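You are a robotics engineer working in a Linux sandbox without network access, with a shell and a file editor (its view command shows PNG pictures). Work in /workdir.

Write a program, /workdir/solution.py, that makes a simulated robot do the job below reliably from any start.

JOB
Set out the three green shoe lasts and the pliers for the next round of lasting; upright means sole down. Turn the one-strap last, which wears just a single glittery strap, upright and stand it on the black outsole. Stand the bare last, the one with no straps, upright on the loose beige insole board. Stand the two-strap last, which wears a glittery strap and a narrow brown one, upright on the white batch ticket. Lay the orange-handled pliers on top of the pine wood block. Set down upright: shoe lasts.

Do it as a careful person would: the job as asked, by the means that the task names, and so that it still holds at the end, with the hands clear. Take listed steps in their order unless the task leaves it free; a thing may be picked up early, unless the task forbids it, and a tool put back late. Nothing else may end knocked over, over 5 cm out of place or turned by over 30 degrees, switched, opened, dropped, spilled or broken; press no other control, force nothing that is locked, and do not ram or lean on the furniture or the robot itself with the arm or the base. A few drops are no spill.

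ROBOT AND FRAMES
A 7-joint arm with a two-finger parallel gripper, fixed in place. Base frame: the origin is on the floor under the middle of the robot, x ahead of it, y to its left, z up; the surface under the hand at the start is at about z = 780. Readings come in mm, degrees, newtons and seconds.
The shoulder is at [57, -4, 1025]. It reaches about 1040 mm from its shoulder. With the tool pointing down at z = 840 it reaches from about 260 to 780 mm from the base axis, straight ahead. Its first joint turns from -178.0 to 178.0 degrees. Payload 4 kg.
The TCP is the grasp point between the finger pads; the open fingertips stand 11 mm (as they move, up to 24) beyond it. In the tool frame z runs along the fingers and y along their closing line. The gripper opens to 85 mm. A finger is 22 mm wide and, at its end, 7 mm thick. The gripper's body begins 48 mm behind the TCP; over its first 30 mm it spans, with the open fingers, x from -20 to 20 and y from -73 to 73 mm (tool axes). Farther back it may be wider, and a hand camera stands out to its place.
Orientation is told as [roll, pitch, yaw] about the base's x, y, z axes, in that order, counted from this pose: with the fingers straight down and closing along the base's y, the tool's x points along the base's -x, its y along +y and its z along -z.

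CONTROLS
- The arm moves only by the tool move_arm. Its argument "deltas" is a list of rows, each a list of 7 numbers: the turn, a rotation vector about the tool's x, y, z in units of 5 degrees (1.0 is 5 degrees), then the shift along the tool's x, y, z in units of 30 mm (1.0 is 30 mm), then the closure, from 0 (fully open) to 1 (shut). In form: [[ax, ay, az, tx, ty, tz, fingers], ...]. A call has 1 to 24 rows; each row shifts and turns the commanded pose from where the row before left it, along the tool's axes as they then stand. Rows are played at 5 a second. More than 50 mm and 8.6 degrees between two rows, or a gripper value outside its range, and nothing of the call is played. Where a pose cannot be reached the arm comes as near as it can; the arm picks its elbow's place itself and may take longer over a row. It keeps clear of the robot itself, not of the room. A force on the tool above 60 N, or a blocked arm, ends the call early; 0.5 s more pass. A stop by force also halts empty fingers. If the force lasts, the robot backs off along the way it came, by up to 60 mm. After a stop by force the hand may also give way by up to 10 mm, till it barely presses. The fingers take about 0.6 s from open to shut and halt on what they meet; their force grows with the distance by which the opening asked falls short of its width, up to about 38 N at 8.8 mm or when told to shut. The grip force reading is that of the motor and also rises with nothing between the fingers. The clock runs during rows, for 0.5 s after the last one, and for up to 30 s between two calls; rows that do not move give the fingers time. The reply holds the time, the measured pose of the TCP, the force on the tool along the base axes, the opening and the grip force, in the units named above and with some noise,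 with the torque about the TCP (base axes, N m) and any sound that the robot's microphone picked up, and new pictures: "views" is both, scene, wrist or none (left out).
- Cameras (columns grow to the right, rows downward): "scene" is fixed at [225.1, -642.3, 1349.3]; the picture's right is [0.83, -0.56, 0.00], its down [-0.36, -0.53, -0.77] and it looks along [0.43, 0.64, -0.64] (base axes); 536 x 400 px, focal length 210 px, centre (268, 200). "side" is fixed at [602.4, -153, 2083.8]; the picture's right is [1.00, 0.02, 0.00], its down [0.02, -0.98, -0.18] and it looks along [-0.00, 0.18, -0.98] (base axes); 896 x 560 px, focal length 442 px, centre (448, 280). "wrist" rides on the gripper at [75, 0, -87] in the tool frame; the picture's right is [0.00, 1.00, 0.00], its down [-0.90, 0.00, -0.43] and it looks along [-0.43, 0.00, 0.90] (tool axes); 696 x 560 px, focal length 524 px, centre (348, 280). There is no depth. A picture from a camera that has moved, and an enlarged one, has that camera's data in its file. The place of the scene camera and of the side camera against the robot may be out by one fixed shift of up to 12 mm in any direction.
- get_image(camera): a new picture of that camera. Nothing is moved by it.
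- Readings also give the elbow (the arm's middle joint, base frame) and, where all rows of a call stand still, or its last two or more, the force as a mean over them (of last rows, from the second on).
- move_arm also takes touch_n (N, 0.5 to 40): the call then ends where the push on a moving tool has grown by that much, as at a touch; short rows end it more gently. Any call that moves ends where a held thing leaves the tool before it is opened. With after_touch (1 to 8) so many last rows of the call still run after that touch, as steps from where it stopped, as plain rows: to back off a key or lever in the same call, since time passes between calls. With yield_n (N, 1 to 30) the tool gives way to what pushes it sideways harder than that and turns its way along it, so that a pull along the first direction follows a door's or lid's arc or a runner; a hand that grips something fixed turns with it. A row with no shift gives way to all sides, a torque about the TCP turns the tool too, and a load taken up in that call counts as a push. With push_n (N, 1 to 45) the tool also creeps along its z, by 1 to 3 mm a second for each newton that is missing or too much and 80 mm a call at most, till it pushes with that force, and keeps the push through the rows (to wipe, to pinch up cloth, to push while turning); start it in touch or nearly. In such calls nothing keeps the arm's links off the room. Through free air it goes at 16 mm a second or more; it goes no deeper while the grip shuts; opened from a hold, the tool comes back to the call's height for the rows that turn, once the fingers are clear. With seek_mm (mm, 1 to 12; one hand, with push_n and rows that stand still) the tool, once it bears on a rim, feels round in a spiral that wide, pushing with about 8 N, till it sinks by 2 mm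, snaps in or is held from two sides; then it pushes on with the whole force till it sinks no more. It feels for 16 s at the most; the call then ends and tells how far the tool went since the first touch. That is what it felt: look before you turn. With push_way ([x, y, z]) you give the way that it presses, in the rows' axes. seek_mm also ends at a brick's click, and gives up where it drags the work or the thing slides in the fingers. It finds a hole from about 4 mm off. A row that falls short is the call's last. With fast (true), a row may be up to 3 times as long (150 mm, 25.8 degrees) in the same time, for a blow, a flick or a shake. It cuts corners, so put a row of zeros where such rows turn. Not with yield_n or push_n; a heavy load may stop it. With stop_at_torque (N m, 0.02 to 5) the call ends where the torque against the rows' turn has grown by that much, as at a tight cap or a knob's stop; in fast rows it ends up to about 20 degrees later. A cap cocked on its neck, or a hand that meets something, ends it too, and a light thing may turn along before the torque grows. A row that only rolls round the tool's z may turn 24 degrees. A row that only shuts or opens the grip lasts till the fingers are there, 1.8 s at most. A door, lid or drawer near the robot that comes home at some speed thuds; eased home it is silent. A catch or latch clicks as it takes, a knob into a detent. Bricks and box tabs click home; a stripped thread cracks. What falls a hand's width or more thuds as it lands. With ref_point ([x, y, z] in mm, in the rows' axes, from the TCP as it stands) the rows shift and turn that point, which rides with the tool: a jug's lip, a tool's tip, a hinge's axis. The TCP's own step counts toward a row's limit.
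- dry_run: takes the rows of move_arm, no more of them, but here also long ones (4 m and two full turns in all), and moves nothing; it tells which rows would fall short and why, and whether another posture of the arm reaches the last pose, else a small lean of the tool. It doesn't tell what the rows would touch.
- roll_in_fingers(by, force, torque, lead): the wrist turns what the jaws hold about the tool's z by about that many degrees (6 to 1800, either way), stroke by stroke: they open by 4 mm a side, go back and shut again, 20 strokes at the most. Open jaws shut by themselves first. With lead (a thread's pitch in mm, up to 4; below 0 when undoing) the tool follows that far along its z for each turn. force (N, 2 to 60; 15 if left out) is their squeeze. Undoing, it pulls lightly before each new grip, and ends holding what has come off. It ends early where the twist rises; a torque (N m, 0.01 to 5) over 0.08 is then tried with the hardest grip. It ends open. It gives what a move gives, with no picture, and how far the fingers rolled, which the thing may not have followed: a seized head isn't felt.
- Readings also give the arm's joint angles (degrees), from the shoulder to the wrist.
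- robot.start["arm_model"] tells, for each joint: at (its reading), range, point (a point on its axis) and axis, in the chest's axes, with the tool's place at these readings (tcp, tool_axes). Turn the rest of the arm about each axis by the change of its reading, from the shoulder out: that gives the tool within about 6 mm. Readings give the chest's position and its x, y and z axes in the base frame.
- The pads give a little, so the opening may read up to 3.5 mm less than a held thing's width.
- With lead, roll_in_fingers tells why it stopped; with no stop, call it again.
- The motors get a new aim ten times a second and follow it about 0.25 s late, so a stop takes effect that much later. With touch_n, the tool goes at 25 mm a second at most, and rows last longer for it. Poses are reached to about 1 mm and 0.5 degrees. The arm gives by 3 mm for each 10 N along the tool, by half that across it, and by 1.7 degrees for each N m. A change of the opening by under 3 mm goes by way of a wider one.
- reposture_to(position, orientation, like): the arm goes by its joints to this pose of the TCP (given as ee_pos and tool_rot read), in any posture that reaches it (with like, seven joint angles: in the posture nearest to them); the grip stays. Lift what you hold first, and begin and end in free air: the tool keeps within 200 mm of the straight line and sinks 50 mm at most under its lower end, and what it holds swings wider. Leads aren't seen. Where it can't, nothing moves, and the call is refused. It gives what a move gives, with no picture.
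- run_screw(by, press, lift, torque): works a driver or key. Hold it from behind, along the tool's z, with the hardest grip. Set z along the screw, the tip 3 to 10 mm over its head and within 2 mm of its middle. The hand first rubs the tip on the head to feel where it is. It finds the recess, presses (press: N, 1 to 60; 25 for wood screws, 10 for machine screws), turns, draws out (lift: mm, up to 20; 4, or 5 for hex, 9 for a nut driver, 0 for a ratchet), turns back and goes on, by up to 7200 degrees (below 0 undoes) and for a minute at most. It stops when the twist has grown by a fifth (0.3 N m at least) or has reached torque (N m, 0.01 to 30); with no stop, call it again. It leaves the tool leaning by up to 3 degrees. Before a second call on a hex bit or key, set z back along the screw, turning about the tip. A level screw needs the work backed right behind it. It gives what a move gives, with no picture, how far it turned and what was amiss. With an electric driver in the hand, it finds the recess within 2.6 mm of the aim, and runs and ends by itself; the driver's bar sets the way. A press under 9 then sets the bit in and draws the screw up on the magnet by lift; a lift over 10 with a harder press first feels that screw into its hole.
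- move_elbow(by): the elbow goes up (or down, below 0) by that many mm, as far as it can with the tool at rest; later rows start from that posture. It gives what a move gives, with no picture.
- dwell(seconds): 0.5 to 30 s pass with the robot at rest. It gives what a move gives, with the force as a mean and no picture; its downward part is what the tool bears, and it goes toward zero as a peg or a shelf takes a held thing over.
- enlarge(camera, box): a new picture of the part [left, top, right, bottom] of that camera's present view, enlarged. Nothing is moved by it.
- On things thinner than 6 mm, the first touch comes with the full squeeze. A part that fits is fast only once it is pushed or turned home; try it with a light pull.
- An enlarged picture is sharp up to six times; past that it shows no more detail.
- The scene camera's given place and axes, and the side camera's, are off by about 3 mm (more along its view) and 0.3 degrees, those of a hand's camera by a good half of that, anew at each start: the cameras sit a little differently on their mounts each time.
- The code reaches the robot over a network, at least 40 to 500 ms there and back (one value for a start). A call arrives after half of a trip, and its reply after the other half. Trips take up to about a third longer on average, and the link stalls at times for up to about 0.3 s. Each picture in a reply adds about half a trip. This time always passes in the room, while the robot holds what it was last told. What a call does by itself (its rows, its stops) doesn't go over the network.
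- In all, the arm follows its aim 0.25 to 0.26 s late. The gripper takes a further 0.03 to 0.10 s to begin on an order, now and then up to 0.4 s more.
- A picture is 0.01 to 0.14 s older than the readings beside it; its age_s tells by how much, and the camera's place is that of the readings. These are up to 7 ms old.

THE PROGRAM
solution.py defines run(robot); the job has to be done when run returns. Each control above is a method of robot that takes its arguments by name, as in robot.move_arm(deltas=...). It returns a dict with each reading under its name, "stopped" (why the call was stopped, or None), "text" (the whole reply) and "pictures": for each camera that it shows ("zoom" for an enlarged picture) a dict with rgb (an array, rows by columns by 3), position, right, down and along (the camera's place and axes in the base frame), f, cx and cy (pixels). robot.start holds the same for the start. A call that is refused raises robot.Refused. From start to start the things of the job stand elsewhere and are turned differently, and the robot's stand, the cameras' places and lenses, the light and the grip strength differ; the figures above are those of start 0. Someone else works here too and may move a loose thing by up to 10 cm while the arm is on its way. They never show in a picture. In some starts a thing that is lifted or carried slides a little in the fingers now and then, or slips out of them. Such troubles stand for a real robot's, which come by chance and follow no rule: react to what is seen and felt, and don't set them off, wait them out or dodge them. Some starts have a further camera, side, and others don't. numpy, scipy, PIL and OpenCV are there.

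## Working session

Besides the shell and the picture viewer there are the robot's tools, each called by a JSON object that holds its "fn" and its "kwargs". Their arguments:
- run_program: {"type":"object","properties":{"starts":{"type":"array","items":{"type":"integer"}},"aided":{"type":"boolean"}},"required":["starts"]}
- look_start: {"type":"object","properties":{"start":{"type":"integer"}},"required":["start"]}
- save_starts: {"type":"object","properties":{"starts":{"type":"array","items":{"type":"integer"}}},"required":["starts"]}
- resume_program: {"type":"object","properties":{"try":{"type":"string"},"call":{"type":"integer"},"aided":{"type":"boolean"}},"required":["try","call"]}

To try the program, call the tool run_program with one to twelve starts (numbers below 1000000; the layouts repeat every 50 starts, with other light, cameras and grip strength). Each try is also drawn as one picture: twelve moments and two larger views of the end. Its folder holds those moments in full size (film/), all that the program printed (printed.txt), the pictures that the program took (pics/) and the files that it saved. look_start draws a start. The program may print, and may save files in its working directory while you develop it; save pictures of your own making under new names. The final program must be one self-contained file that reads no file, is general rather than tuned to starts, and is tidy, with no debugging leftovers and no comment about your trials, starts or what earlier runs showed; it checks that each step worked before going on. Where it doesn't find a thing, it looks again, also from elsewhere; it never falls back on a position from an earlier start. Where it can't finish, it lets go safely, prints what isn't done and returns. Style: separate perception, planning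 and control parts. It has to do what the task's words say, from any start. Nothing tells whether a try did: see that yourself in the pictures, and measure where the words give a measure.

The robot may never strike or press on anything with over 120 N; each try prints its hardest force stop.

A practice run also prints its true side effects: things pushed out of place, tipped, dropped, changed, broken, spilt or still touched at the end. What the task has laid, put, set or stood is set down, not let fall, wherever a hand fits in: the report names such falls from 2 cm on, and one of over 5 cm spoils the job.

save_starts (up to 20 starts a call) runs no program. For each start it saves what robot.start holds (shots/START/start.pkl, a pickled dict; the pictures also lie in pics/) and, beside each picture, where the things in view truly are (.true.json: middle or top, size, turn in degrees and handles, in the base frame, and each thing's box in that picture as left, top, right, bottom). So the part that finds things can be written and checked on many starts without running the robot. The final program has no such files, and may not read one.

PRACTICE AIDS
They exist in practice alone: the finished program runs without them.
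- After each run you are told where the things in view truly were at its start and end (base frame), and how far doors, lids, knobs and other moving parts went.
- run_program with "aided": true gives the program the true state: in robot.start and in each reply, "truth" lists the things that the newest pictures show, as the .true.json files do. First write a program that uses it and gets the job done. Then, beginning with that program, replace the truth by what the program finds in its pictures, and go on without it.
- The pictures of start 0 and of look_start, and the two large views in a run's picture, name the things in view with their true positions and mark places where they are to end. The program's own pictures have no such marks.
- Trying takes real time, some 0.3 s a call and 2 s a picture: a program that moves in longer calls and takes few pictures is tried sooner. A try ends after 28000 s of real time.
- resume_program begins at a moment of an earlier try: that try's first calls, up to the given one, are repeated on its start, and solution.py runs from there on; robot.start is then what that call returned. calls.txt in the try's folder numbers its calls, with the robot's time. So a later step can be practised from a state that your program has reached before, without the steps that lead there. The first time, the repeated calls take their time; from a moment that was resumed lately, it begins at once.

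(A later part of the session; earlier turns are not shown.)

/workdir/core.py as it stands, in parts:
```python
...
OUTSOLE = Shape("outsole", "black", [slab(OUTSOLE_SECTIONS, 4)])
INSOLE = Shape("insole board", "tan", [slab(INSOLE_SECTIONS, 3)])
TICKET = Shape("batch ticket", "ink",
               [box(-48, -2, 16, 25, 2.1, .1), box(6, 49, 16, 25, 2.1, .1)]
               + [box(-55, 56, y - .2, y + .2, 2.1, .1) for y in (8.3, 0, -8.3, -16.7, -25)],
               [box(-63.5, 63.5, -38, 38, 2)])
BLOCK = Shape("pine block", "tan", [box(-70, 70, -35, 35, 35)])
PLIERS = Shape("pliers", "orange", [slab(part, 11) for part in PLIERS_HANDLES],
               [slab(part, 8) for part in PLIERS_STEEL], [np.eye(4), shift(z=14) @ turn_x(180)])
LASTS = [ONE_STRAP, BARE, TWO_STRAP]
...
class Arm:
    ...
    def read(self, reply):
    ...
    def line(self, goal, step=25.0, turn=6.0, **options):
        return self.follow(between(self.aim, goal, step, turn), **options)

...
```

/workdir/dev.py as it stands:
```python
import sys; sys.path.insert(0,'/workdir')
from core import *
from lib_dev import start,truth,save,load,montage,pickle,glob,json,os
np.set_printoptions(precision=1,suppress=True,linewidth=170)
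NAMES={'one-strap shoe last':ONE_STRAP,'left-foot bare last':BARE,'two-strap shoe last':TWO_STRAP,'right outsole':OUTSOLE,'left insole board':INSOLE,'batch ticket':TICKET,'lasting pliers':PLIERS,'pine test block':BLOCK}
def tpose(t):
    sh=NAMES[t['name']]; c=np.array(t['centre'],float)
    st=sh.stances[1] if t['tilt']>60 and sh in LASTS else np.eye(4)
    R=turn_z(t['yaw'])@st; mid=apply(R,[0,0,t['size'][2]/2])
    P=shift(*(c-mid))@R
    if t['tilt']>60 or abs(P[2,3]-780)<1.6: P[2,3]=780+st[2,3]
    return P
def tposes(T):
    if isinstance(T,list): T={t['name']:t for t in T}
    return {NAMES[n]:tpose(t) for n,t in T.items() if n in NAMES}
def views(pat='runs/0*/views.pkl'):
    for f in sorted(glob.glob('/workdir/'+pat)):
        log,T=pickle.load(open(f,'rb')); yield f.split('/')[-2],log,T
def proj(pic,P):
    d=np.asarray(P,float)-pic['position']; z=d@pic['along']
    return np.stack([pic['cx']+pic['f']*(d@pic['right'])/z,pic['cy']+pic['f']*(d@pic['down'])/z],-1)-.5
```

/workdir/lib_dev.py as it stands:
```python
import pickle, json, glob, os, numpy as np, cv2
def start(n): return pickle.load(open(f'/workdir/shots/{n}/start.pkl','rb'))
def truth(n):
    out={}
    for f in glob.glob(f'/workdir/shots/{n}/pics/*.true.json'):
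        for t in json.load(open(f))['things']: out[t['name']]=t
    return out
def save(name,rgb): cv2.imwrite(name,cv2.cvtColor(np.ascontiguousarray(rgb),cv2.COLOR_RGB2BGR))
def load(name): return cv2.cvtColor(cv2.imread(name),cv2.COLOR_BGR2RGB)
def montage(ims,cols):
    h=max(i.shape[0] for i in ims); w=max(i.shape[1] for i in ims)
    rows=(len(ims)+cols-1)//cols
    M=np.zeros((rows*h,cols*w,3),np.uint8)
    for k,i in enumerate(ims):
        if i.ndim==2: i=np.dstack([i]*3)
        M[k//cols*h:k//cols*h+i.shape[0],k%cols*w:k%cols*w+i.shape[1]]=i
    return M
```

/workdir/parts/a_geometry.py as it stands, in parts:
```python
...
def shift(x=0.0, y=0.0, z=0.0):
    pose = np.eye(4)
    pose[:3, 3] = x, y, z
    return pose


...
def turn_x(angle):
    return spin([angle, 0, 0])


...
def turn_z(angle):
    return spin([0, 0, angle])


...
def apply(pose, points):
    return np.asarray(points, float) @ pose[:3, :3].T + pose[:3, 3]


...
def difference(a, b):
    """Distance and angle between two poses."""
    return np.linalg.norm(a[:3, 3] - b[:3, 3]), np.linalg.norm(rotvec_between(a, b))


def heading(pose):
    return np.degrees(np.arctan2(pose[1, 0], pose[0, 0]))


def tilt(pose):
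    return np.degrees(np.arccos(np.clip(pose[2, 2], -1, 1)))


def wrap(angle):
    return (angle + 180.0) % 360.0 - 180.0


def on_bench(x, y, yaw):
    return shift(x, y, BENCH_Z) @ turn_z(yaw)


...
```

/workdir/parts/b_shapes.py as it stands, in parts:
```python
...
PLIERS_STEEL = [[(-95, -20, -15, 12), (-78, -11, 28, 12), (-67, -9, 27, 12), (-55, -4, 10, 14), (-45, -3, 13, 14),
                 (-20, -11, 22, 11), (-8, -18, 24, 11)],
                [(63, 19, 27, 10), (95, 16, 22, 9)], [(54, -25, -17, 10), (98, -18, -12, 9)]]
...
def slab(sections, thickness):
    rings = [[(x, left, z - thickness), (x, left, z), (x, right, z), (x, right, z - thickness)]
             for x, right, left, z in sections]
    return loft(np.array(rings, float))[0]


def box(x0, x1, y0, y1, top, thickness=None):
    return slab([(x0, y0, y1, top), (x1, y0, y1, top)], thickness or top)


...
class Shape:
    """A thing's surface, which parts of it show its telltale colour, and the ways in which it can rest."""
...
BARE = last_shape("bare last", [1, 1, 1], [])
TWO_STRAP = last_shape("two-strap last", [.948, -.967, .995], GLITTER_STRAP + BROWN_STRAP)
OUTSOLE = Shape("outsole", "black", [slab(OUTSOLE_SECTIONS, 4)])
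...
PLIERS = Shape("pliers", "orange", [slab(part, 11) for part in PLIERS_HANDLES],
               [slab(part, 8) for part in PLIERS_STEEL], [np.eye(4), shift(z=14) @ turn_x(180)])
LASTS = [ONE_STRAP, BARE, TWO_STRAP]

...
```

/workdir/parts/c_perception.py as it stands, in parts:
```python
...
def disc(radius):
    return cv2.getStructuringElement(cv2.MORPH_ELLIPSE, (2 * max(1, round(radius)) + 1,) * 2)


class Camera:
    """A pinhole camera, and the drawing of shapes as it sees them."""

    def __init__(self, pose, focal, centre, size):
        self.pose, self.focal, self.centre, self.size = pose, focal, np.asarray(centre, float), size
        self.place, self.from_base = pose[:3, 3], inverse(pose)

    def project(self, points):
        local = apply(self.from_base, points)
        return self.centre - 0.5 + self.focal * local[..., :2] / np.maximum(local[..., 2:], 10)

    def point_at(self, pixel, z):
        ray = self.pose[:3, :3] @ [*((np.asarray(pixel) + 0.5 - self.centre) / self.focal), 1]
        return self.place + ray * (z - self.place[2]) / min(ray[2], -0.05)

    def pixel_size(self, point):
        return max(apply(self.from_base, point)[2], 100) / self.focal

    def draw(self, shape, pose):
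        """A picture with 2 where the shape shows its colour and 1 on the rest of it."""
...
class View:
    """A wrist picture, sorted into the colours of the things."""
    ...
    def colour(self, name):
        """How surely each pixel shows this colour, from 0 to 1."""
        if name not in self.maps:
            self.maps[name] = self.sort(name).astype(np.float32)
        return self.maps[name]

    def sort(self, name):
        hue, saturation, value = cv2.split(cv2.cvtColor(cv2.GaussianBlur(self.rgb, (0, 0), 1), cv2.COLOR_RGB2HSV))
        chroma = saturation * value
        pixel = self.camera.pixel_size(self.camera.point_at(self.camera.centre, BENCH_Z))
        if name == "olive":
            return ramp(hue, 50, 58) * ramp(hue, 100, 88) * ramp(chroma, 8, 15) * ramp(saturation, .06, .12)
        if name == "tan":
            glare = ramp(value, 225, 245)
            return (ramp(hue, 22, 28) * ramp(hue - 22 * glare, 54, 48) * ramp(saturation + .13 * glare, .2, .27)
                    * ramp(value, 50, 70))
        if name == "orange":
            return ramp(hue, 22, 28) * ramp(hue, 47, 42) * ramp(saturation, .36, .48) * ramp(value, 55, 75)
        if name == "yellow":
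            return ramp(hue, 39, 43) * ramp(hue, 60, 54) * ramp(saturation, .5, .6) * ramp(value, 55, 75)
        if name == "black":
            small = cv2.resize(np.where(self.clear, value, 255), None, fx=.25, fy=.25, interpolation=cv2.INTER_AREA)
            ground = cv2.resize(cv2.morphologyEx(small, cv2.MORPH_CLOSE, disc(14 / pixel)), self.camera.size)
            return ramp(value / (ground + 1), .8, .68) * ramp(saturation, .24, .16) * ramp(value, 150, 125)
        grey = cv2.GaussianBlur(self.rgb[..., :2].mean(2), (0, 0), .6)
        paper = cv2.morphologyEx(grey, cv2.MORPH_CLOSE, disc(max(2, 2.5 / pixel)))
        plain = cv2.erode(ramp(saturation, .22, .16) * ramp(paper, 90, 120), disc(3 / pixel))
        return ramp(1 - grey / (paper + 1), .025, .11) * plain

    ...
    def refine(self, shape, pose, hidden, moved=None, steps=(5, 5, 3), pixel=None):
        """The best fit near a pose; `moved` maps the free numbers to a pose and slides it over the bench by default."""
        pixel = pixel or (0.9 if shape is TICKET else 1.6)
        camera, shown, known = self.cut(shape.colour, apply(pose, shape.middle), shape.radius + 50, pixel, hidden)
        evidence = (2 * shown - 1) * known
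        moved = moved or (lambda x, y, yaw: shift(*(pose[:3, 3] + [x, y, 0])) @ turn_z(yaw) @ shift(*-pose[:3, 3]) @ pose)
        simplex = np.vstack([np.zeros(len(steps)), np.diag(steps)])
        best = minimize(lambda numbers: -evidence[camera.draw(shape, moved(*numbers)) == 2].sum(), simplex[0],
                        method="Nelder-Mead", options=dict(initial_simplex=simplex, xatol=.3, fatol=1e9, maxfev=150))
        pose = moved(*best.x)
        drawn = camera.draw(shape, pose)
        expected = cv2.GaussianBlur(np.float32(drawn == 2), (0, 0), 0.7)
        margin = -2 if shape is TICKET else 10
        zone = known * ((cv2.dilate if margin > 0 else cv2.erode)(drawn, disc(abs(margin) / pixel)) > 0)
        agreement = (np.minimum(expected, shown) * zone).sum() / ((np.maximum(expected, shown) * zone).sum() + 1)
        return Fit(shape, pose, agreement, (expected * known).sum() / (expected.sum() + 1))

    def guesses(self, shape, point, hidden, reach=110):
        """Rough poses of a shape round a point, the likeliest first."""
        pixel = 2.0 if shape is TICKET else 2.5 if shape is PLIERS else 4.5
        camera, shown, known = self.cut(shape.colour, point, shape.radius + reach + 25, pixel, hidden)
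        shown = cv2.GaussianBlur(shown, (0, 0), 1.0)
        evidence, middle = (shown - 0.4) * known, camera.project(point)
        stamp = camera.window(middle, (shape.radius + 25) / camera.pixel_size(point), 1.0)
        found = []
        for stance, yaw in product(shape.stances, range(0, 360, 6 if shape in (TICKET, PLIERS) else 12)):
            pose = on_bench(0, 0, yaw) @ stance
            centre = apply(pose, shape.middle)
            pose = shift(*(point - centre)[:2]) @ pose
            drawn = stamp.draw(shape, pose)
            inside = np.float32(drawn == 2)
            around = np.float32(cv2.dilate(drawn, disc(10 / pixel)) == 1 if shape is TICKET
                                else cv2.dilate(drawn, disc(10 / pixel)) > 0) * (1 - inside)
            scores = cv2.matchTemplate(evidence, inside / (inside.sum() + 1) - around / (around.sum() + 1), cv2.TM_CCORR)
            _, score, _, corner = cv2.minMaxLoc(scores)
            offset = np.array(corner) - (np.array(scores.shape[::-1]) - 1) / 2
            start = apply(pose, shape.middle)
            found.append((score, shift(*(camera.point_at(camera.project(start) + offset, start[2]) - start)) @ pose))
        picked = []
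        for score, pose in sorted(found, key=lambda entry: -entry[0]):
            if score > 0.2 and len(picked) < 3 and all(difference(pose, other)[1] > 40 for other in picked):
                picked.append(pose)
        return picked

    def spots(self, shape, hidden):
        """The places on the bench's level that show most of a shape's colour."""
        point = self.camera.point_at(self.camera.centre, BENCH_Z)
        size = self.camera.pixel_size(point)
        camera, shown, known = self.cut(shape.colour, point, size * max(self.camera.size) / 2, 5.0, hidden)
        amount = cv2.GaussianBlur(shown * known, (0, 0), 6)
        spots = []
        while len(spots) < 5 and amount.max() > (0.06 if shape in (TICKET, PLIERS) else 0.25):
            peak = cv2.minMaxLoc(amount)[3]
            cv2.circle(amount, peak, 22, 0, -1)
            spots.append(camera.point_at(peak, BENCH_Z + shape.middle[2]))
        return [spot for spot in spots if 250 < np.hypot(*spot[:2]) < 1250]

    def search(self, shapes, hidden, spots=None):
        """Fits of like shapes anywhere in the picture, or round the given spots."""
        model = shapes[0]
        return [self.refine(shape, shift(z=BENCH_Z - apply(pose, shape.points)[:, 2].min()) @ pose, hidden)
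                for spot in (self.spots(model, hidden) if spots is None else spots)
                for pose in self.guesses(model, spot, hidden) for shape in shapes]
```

View /workdir/tmp/m.png

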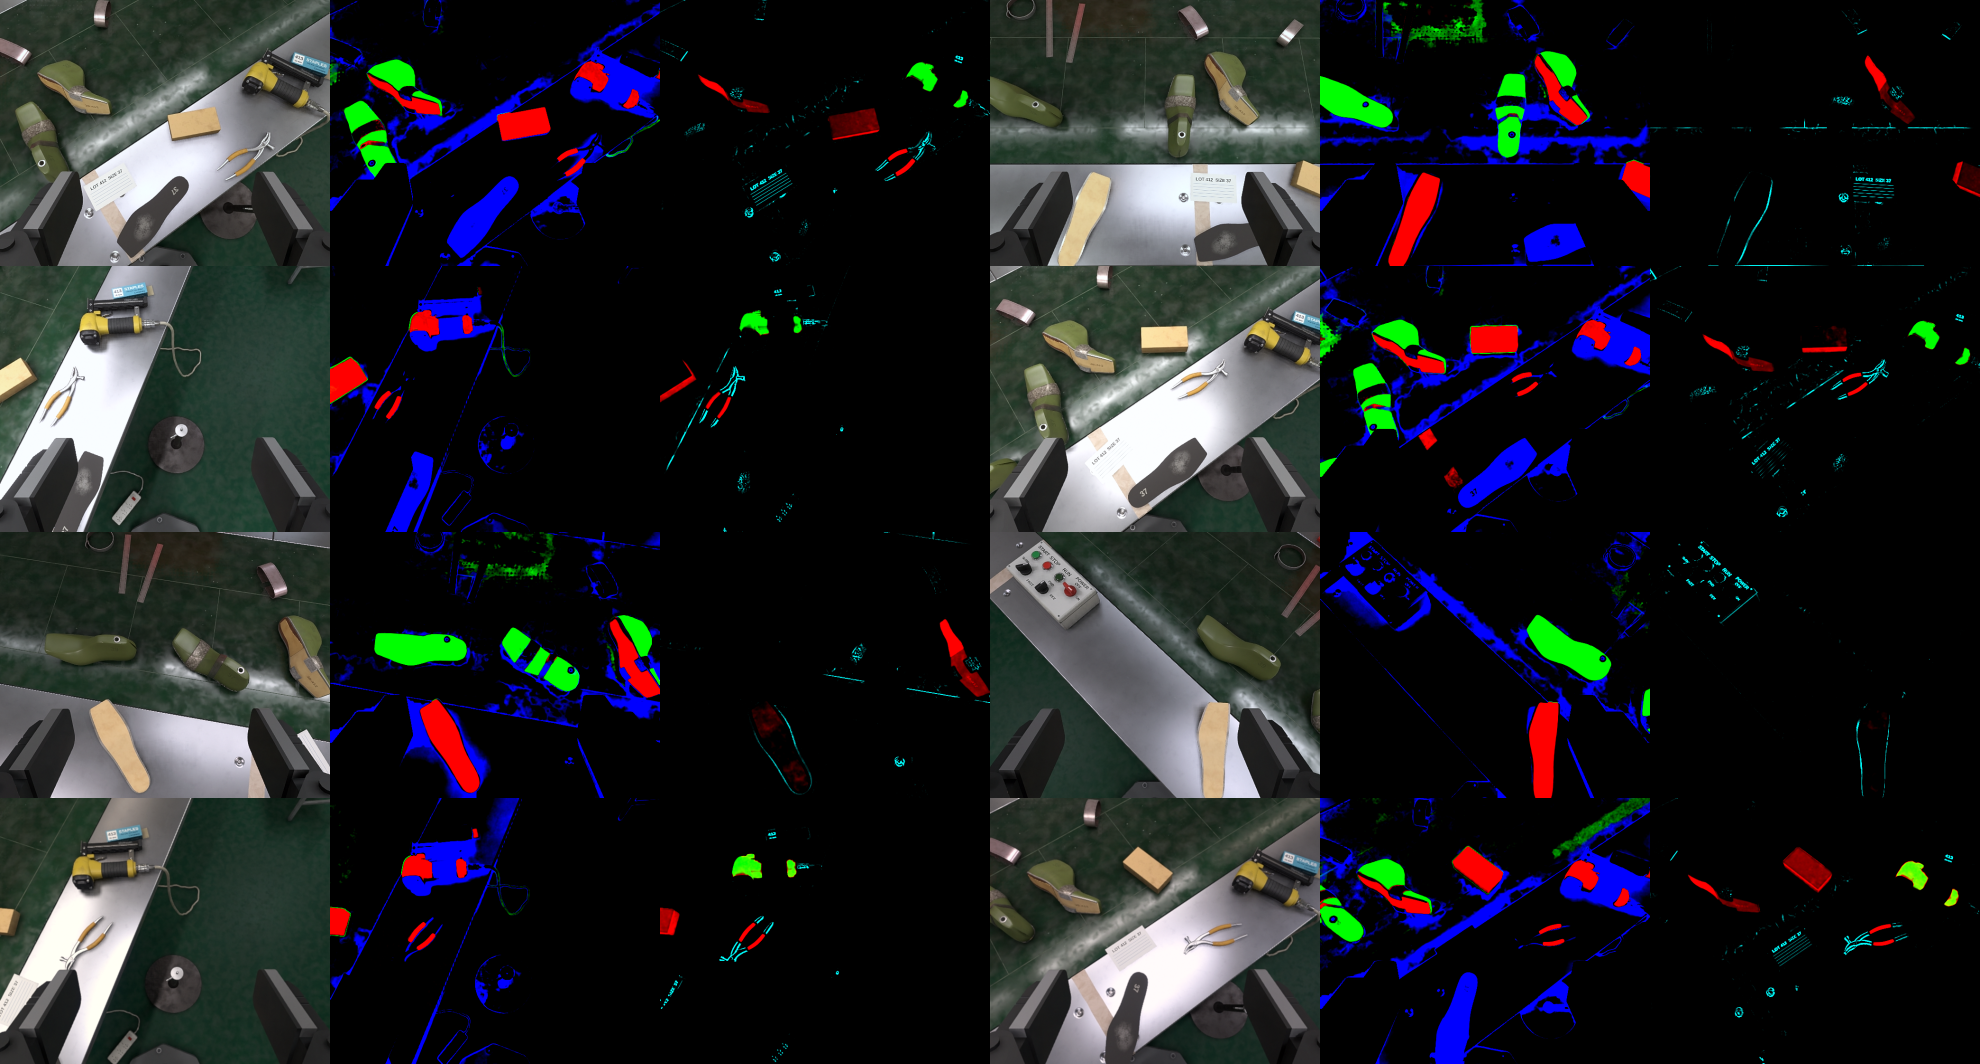

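```bash
cd /workdir && sed -i 's/ramp(chroma, 8, 15)/ramp(chroma, 11, 18)/' parts/c_perception.py && cat > tmp/s.py <<'E'
from dev import *
import time
from multiprocessing import Pool
cv2.setNumThreads(1)
def err(sh,P,Q):
    d=apply(P,sh.middle)-apply(Q,sh.middle); a=wrap(heading(P)-heading(Q))
    if sh is BLOCK: a=wrap(2*a)/2
    return d@turn_z(heading(Q))[:3,:3],a
def one(a):
    name,log,T=a; P=tposes(T); t0=time.time(); V=[View(p,85) for l,p in log if l=='survey']; known={}; s=name[9:].ljust(3)
    for shapes in (LASTS,[BLOCK],[INSOLE],[PLIERS],[OUTSOLE],[TICKET]):
        fits=[f for v in V for f in v.search(shapes,known)]
        for _ in shapes:
            fits=[f for f in fits if f.shape not in known and all(difference(f.pose,known[o])[0]>50 for o in shapes if o in known)]
            fits.sort(key=lambda f:-f.agreement*min(1,f.seen+.2)); f=fits[0]; known[f.shape]=f.pose
            d,a=err(f.shape,f.pose,P[f.shape]); 
            bad=[g.agreement*min(1,g.seen+.2) for g in fits if g.shape is f.shape and np.linalg.norm(err(g.shape,g.pose,f.pose)[0])>30 or g.shape is f.shape and abs(err(g.shape,g.pose,f.pose)[1])>30]
            s+='|%s %d,%d,%d %.2f/%.2f'%(f.shape.name[:3],round(d[0]),round(d[1]),round(a),f.agreement*min(1,f.seen+.2),max(bad,default=0))
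    return s+' %ds'%(time.time()-t0)
if __name__=='__main__':
  with Pool(2) as p:
    for s in p.imap(one,views(*sys.argv[1:])): print(s)
E
OMP_NUM_THREADS=1 ./py tmp/s.py
cat > tmp/c.py <<'E'
from dev import *
D={n[9:]:(log,T) for n,log,T in views()}
ims=[]
for s,k in [(3,1),(3,2),(9,1),(7,1)]:
    v=View(D[str(s)][0][k][1],85); c=v.camera
    m=cv2.GaussianBlur(v.colour('yellow'),(0,0),10); p=c.point_at(cv2.minMaxLoc(m)[3],820); print(p,c.place)
    F=on_bench(*(p[:2] if not ims else p0[:2]),-135); p0=p if not ims else p0
    xs,ys=np.meshgrid(np.arange(-150,250)*1.,np.arange(200,-200,-1)*1.)
    uv=c.project(apply(F,np.dstack([xs,ys,xs*0+35]))).astype(np.float32)
    im=cv2.remap(np.uint8(np.clip(255*(v.rgb/255)**.7,0,255)),uv[...,0],uv[...,1],1)
    for g in range(0,400,50): cv2.line(im,(g,0),(g,400),(0,255,255) if g==150 else (255,80,80),1); cv2.line(im,(0,g),(400,g),(0,255,255) if g==200 else (255,80,80),1)
    ims.append(im)
save('tmp/m.png',montage(ims,4))
E
./py tmp/c.py
```

```text
0  |bar 13,-15,-1 0.89/0.80|one -3,1,0 0.88/0.82|two 4,-1,-5 0.88/0.68|pin 4,-2,0 0.99/0.79|ins -1,-1,0 0.96/0.81|pli 0,1,-2 0.59/0.55|out 0,-1,0 0.96/0.86|bat -267,-151,33 0.21/0.00 45s
1  |bar 3,12,-10 0.90/0.79|two 0,-3,-5 0.89/0.72|one -2,-3,1 0.88/0.73|pin -2,-3,-1 0.94/0.80|ins 2,-1,0 0.96/0.77|pli 0,-3,1 0.60/0.54|out 1,-2,0 0.95/0.76|bat 37,161,-12 0.00/0.00 41s
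13 |bar 2,-15,-1 0.94/0.81|one 1,-3,1 0.89/0.81|two 0,1,-5 0.87/0.61|pin 1,0,0 0.97/0.84|ins 3,-5,0 0.96/0.77|pli -2,2,1 0.64/0.56|out -2,2,0 0.93/0.79|bat -1,-3,0 0.56/0.00 36s
18 |one 0,0,1 0.91/0.80|bar 2,11,-12 0.90/0.79|two 0,-2,-5 0.87/0.62|pin 0,-1,-1 0.97/0.76|ins -3,1,-1 0.93/0.78|pli -1,0,-3 0.61/0.54|out 0,1,0 0.92/0.83|bat 0,-1,0 0.58/0.00 37s
2  |one 2,1,0 0.90/0.78|two 0,-5,-5 0.84/0.63|bar -1,-15,-1 0.82/0.80|pin -1,-1,0 0.91/0.83|ins 0,0,0 0.96/0.79|pli -2,-3,2 0.68/0.62|out 0,0,0 0.97/0.77|bat 2,-1,0 0.60/0.26 35s
3  |one 1,1,0 0.88/0.83|two 3,-4,-5 0.87/0.72|bar -11,13,174 0.80/0.76|pin 2,0,-1 0.94/0.82|ins 0,-1,0 0.94/0.76|pli -2,0,-1 0.78/0.61|out -1,0,0 0.97/0.78|bat 1,1,0 0.67/0.00 28s
4  |one -1,-3,1 0.89/0.85|two 1,-1,-5 0.87/0.62|bar 12,-9,-4 0.86/0.80|pin 1,1,0 0.98/0.80|ins -3,2,-1 0.93/0.81|pli -7,2,1 0.59/0.52|out -4,-1,0 0.93/0.79|bat 128,-6,-89 0.12/0.00 26s
5  |one 3,3,0 0.87/0.84|two 0,-7,-5 0.87/0.65|bar -7,-15,-170 0.83/0.82|pin -5,0,0 0.96/0.81|ins 4,2,-1 0.95/0.76|pli 8,8,-6 0.74/0.62|out 4,-2,0 0.95/0.79|bat -6,0,0 0.56/0.24 24s
6  |one 3,-3,0 0.88/0.81|bar 3,-10,1 0.86/0.86|two 0,2,-5 0.86/0.65|pin -3,0,0 0.97/0.82|ins -3,3,0 0.96/0.78|pli -4,1,3 0.76/0.64|out -3,0,0 0.98/0.80|bat -1,4,0 0.67/0.41 27s
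7  |two 4,-7,-3 0.91/0.72|one -1,1,0 0.89/0.73|bar 5,9,179 0.78/0.76|pin 0,2,1 0.96/0.80|ins 0,-1,0 0.96/0.80|pli 0,-2,4 0.65/0.57|out 2,1,0 0.96/0.83|bat 0,0,1 0.55/0.00 32s
8  |one 0,1,0 0.90/0.81|bar 2,-16,3 0.87/0.79|two 2,-5,-5 0.85/0.63|pin 10,-3,0 0.96/0.81|ins 0,-1,0 0.96/0.76|pli 1,0,-1 0.58/0.56|out 0,-2,0 0.95/0.78|bat 0,-1,0 0.62/0.25 30s
9  |one 0,-1,0 0.87/0.83|two 0,-2,-5 0.86/0.63|bar 1,-13,2 0.80/0.76|pin -3,-1,1 0.97/0.81|ins 1,-3,0 0.96/0.79|pli 0,0,3 0.65/0.58|out -3,-2,0 0.95/0.80|bat 26,-140,170 0.02/0.00 24s
[ 861.2 -149.5  820. ] [ 408.9 -187.8 1479.4]
[ 865.8 -144.8  820. ] [ 443.1   79.6 1478.7]
[ 898.8 -182.3  820. ] [ 406.8 -190.6 1481.1]
[ 864.2 -146.9  820. ] [ 407.2 -192.6 1479.1]
```

View /workdir/tmp/m.png

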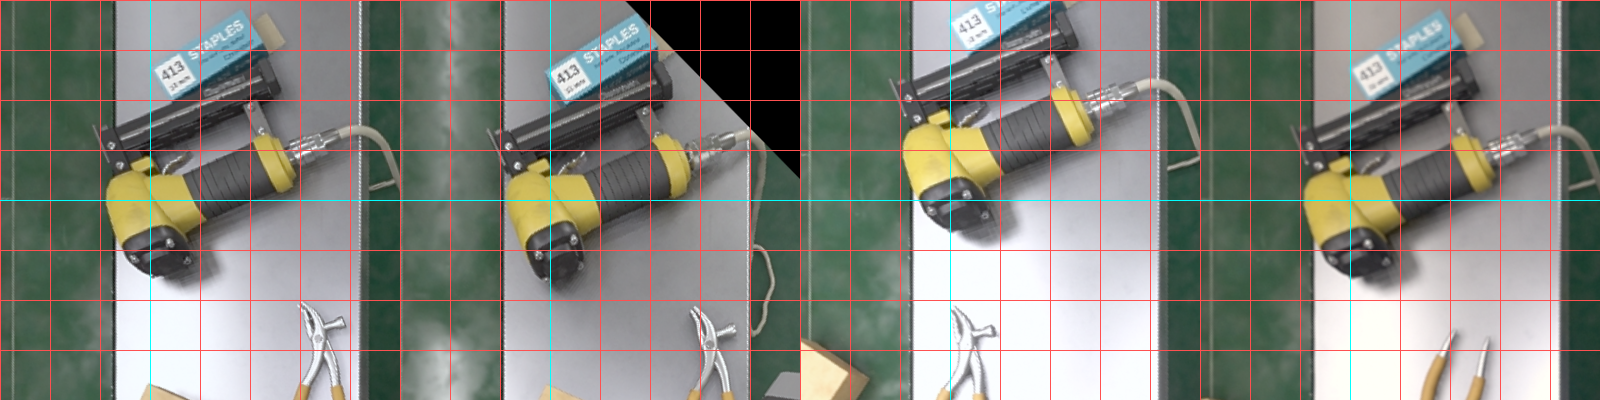

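```bash
cd /workdir && python - <<'E'
p='/workdir/parts/b_shapes.py'; s=open(p).read()
s=s.replace("[.948, -.967, .995]","[.948, .967, .995]")
s=s.replace("LASTS = [",'''STAPLER = Shape("stapler", "yellow", [box(-38, 42, -25, 25, 58), box(117, 141, -42, 14, 55)],
                [box(-48, 22, -82, -25, 65), box(42, 200, -36, 10, 50), box(-30, 168, 45, 90, 45)])
LASTS = [''')
open(p,'w').write(s)
p='/workdir/parts/c_perception.py'; s=open(p).read()
s=s.replace("0.9 if shape is TICKET else 1.6","0.9 if shape in (TICKET, PLIERS) else 1.6")
a=s.index("        found = []\n"); b=s.index("    def spots")
s=s[:a]+'''        found = []
        for stance, yaw in product(shape.stances, range(0, 360, 6 if shape in (TICKET, PLIERS) else 12)):
            pose = on_bench(0, 0, yaw) @ stance
            pose = shift(*(point - apply(pose, shape.middle))[:2]) @ pose
            drawn = stamp.draw(shape, pose)
            inside = np.float32(drawn == 2)
            around = np.float32(shape.surroundings(drawn, pixel)) * (1 - inside)
            scores = cv2.matchTemplate(evidence, inside / (inside.sum() + 1) - around / (around.sum() + 1), cv2.TM_CCORR)
            _, score, _, corner = cv2.minMaxLoc(scores)
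            offset = np.array(corner) - (np.array(scores.shape[::-1]) - 1) / 2
            start = apply(pose, shape.middle)
            found.append((score, shift(*(camera.point_at(camera.project(start) + offset, start[2]) - start)) @ pose))
        found.sort(key=lambda entry: -entry[0])
        picked = []
        for score, pose in found:
            if score > max(0.15, 0.8 * found[0][0]) and all(difference(pose, other)[1] > 40 for other in picked):
                picked.append(pose)
        return picked[:4]

'''+s[b:]
a=s.index("    def search(")
s=s[:a]+'''    def search(self, shape, hidden, spots=None):
        """Fits of a shape anywhere in the picture, or round the given spots."""
        return [self.refine(shape, pose, hidden) for spot in (self.spots(shape, hidden) if spots is None else spots)
                for pose in self.guesses(shape, spot, hidden)]
'''
s=s.replace('''        margin = -2 if shape is TICKET else 10
        zone = known * ((cv2.dilate if margin > 0 else cv2.erode)(drawn, disc(abs(margin) / pixel)) > 0)
''','''        zone = known * shape.surroundings(drawn, pixel)
''').replace("shape.surroundings(drawn, pixel)","surroundings(shape, drawn, pixel)")
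s=s.replace("class Camera:",'''def surroundings(shape, drawn, pixel):
    """The pixels by which a fit is judged: the ticket's own paper, for the others also a rim round them."""
    return (cv2.erode(drawn, disc(2 / pixel)) if shape is TICKET else cv2.dilate(drawn, disc(10 / pixel))) > 0


class Camera:''')
open(p,'w').write(s)
p='/workdir/tmp/s.py'; s=open(p).read()
s=s.replace("for f in v.search(shapes,known)","for sh in shapes for f in v.search(sh,known)").replace("abs(err(g.shape,g.pose,f.pose)[1])>30]","abs(err(g.shape,g.pose,f.pose)[1])>30 or g.shape is f.shape and abs(tilt(g.pose)-tilt(f.pose))>30]")
s=s.replace("f.shape.name[:3],","f.shape.name[:3]+'!'*int(abs(tilt(f.pose)-tilt(P[f.shape]))>20),")
open(p,'w').write(s)
E
OMP_NUM_THREADS=1 ./py tmp/s.py
cat > tmp/c.py <<'E'
from dev import *
D={n[9:]:(log,T) for n,log,T in views()}
ims=[]
for s in (0,1,4,9):
    log,T=D[str(s)]; P=tposes(T)[TICKET]
    L=[p for l,p in log if l=='survey']; L.sort(key=lambda p:np.abs(proj(p,P[:3,3])[0]-348))
    for p in (L[0],[p for l,p in log if l=='batch ticket'][0]):
        v=View(p,85); uv=proj(p,P[:3,3]); r=int(90/v.camera.pixel_size(P[:3,3]))
        for im in (np.uint8(np.clip(v.rgb,0,255)),np.uint8(v.colour('ink')*v.clear*255)):
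            ims.append(cv2.resize(cv2.getRectSubPix(im,(2*r,2*r),tuple(map(float,uv))),(220,220)))
save('tmp/m.png',montage(ims,8))
E
./py tmp/c.py
```

```text
0  |bar 0,-2,2 0.95/0.88|two 4,0,0 0.90/0.71|one -3,1,0 0.88/0.71|pin 4,-2,0 0.99/0.79|ins -1,-1,0 0.96/0.79|pli 3,2,-4 0.61/0.60|out -1,-1,1 0.96/0.86|bat -2,2,0 0.40/0.24 43s
1  |bar -1,-1,0 0.96/0.87|two 0,-1,0 0.90/0.71|one -2,-3,1 0.88/0.73|pin -3,-4,0 0.93/0.80|ins 2,-1,-1 0.96/0.77|pli -1,-2,0 0.61/0.60|out 1,-2,0 0.95/0.76|bat -1,-1,0 0.49/0.29 43s
13 |bar 2,1,1 0.96/0.91|two 0,4,0 0.89/0.73|one 1,-3,1 0.89/0.70|pin 1,0,0 0.97/0.84|ins 3,-5,0 0.96/0.77|pli -2,2,2 0.65/0.64|out -3,2,0 0.92/0.79|bat -1,-3,0 0.56/0.00 43s
18 |bar -2,-1,0 0.95/0.89|one 0,0,1 0.91/0.80|two -1,1,0 0.88/0.71|pin 0,-1,-1 0.97/0.74|ins -3,1,-1 0.93/0.78|pli -1,0,-4 0.62/0.60|out 0,1,0 0.92/0.83|bat 0,-1,0 0.58/0.00 44s
2  |bar -3,-1,0 0.96/0.86|one 2,1,0 0.90/0.78|two 0,-3,0 0.86/0.68|pin -2,0,-1 0.91/0.83|ins 0,0,0 0.96/0.78|pli -1,-3,2 0.68/0.67|out 0,0,0 0.97/0.73|bat 2,-1,0 0.60/0.38 47s
3  |bar -2,-2,0 0.96/0.85|two 3,-2,0 0.89/0.76|one 1,1,0 0.88/0.80|pin 2,0,-1 0.94/0.82|ins 1,-1,0 0.94/0.52|pli -2,0,-1 0.80/0.78|out -1,0,0 0.97/0.75|bat 1,1,0 0.67/0.00 40s
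4  |bar 0,0,2 0.94/0.85|one -1,-3,1 0.89/0.85|two 1,2,0 0.89/0.70|pin 1,1,0 0.98/0.80|ins -3,1,0 0.93/0.78|pli -6,2,0 0.60/0.57|out -4,-1,0 0.93/0.79|bat -1,-1,0 0.29/0.25 39s
5  |bar -7,2,1 0.95/0.86|two 1,-5,0 0.90/0.74|one 3,3,0 0.87/0.76|pin -5,-1,0 0.96/0.80|ins 4,2,-1 0.95/0.45|pli! 9,7,-6 0.75/0.71|out 4,-2,0 0.95/0.78|bat -6,0,0 0.56/0.33 36s
6  |bar 2,5,1 0.96/0.86|two 1,3,0 0.88/0.69|one 3,-3,0 0.88/0.77|pin -4,-1,1 0.97/0.81|ins -4,3,0 0.96/0.78|pli -2,2,2 0.77/0.74|out -3,0,0 0.98/0.79|bat -1,4,0 0.67/0.37 39s
7  |bar 2,-1,0 0.95/0.79|two 2,-4,0 0.90/0.70|one -1,1,0 0.89/0.73|pin -1,2,0 0.96/0.80|ins 0,-1,0 0.96/0.77|pli 1,-3,4 0.65/0.63|out 2,1,0 0.96/0.83|bat 0,0,1 0.55/0.25 45s
8  |bar -2,-1,1 0.96/0.86|one 0,1,0 0.90/0.81|two 2,-3,0 0.87/0.74|pin 10,-3,0 0.96/0.81|ins 0,-1,0 0.96/0.55|pli 2,-1,-2 0.59/0.58|out 0,-2,0 0.95/0.78|bat 0,-1,0 0.62/0.29 45s
9  |bar 1,2,1 0.96/0.86|two 0,0,0 0.89/0.69|one 0,-1,0 0.87/0.81|pin -3,-1,1 0.97/0.81|ins 1,-3,0 0.96/0.79|pli 0,0,5 0.65/0.63|out -3,-2,0 0.95/0.76|bat -1,-2,0 0.51/0.28 38s
```

View /workdir/tmp/m.png

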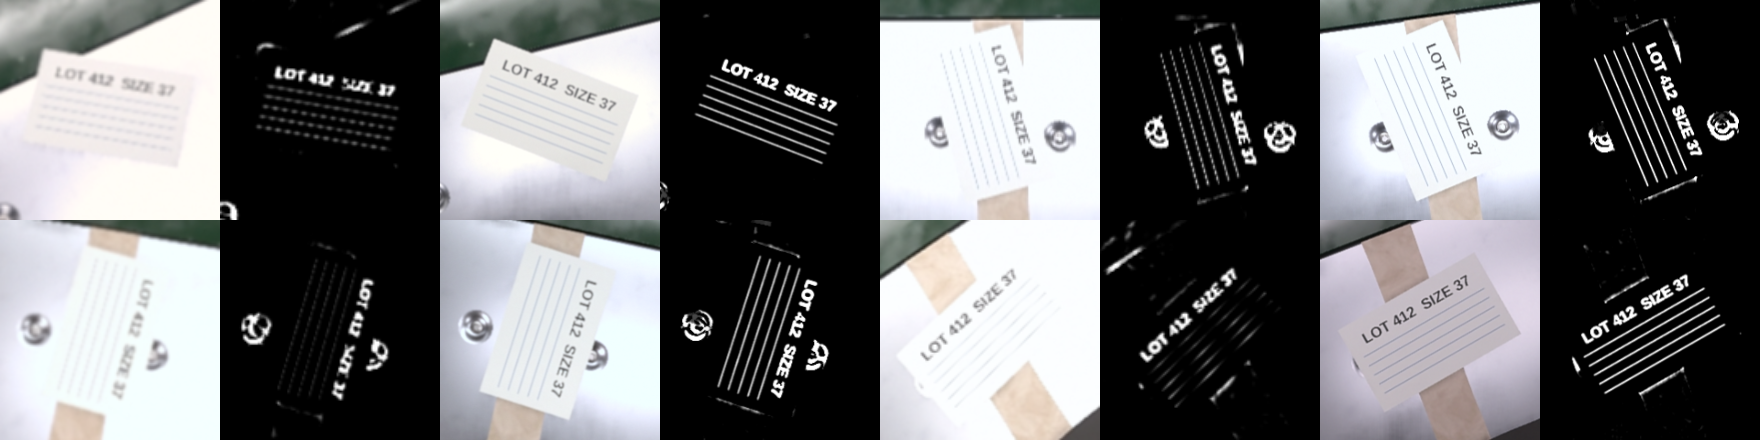

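```bash
cd /workdir && python - <<'E'
p='/workdir/parts/b_shapes.py'; s=open(p).read()
s=s.replace(''',
               [slab(part, 8) for part in PLIERS_STEEL], [np.eye(4), shift(z=14) @ turn_x(180)])''',''', [slab(part, 8) for part in PLIERS_STEEL])''')
open(p,'w').write(s)
E
cat > tmp/s2.py <<'E'
from dev import *
from tmp.s import err,Pool,time
def one(a):
    name,log,T=a; P=tposes(T); s=name[9:].ljust(3); E={}; rng=np.random.default_rng(1)
    for n,p in sorted([l for l in log if l[0]!='survey'],key=lambda l:l[0]):
        sh=NAMES[n]; v=View(p,85); hid={o:P[o] for o in LASTS if o is not sh}
        fits=sorted(v.search(sh,hid,[apply(P[sh],sh.middle)+np.r_[rng.uniform(-70,70,2),0]]),key=lambda f:-f.agreement); f=fits[0]
        d,a=err(sh,f.pose,P[sh]); E[sh.name]=[d[0],d[1],a,f.agreement,f.seen,f.agreement-max([g.agreement for g in fits if difference(g.pose,f.pose)[1]>30],default=0)]
        if sh in LASTS: E[sh.name].append(f.agreement-max(g.agreement for o in LASTS if o is not sh for g in v.search(o,hid,[apply(P[sh],sh.middle)])))
    return E
if __name__=='__main__':
  with Pool(2) as p: R=p.map(one,views(*sys.argv[1:]))
  np.set_printoptions(precision=2)
  for k in R[0]:
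    a=np.array([r[k] for r in R]); print(k.ljust(15),'mean',a.mean(0)[:4],'sd',a.std(0)[:3],'max',np.abs(a).max(0)[:3],'min',a.min(0)[3:])
E
OMP_NUM_THREADS=1 ./py tmp/s2.py
```

```text
batch ticket    mean [-0.5  -0.24  0.02  0.66] sd [1.3 1.5 0.2] max [4.21 4.05 0.34] min [0.62 1.   0.62]
pliers          mean [-0.3  -0.06  0.56  0.79] sd [1.43 1.26 0.89] max [2.5  2.32 1.9 ] min [0.68 1.   0.13]
insole board    mean [-0.73 -0.05 -0.35  0.96] sd [1.78 1.53 0.24] max [3.18 3.25 0.83] min [0.95 1.   0.19]
bare last       mean [-0.58  0.59  0.56  0.94] sd [1.66 1.62 0.29] max [4.23 4.47 1.03] min [0.9  1.   0.15 0.2 ]
one-strap last  mean [ 1.23 -0.8   0.89  0.91] sd [1.06 1.77 0.22] max [2.92 4.1  1.25] min [0.9  1.   0.1  0.14]
pine block      mean [-0.44 -0.76 -0.17  0.96] sd [1.62 1.23 0.56] max [4.02 3.15 1.  ] min [0.91 1.   0.  ]
outsole         mean [-0.45 -0.08  0.33  0.92] sd [1.65 1.39 0.39] max [2.85 2.32 1.1 ] min [0.6  1.   0.13]
two-strap last  mean [ 0.42 -0.35 -0.02  0.87] sd [0.96 1.93 0.16] max [1.83 4.15 0.28] min [0.76 1.   0.12 0.08]
```

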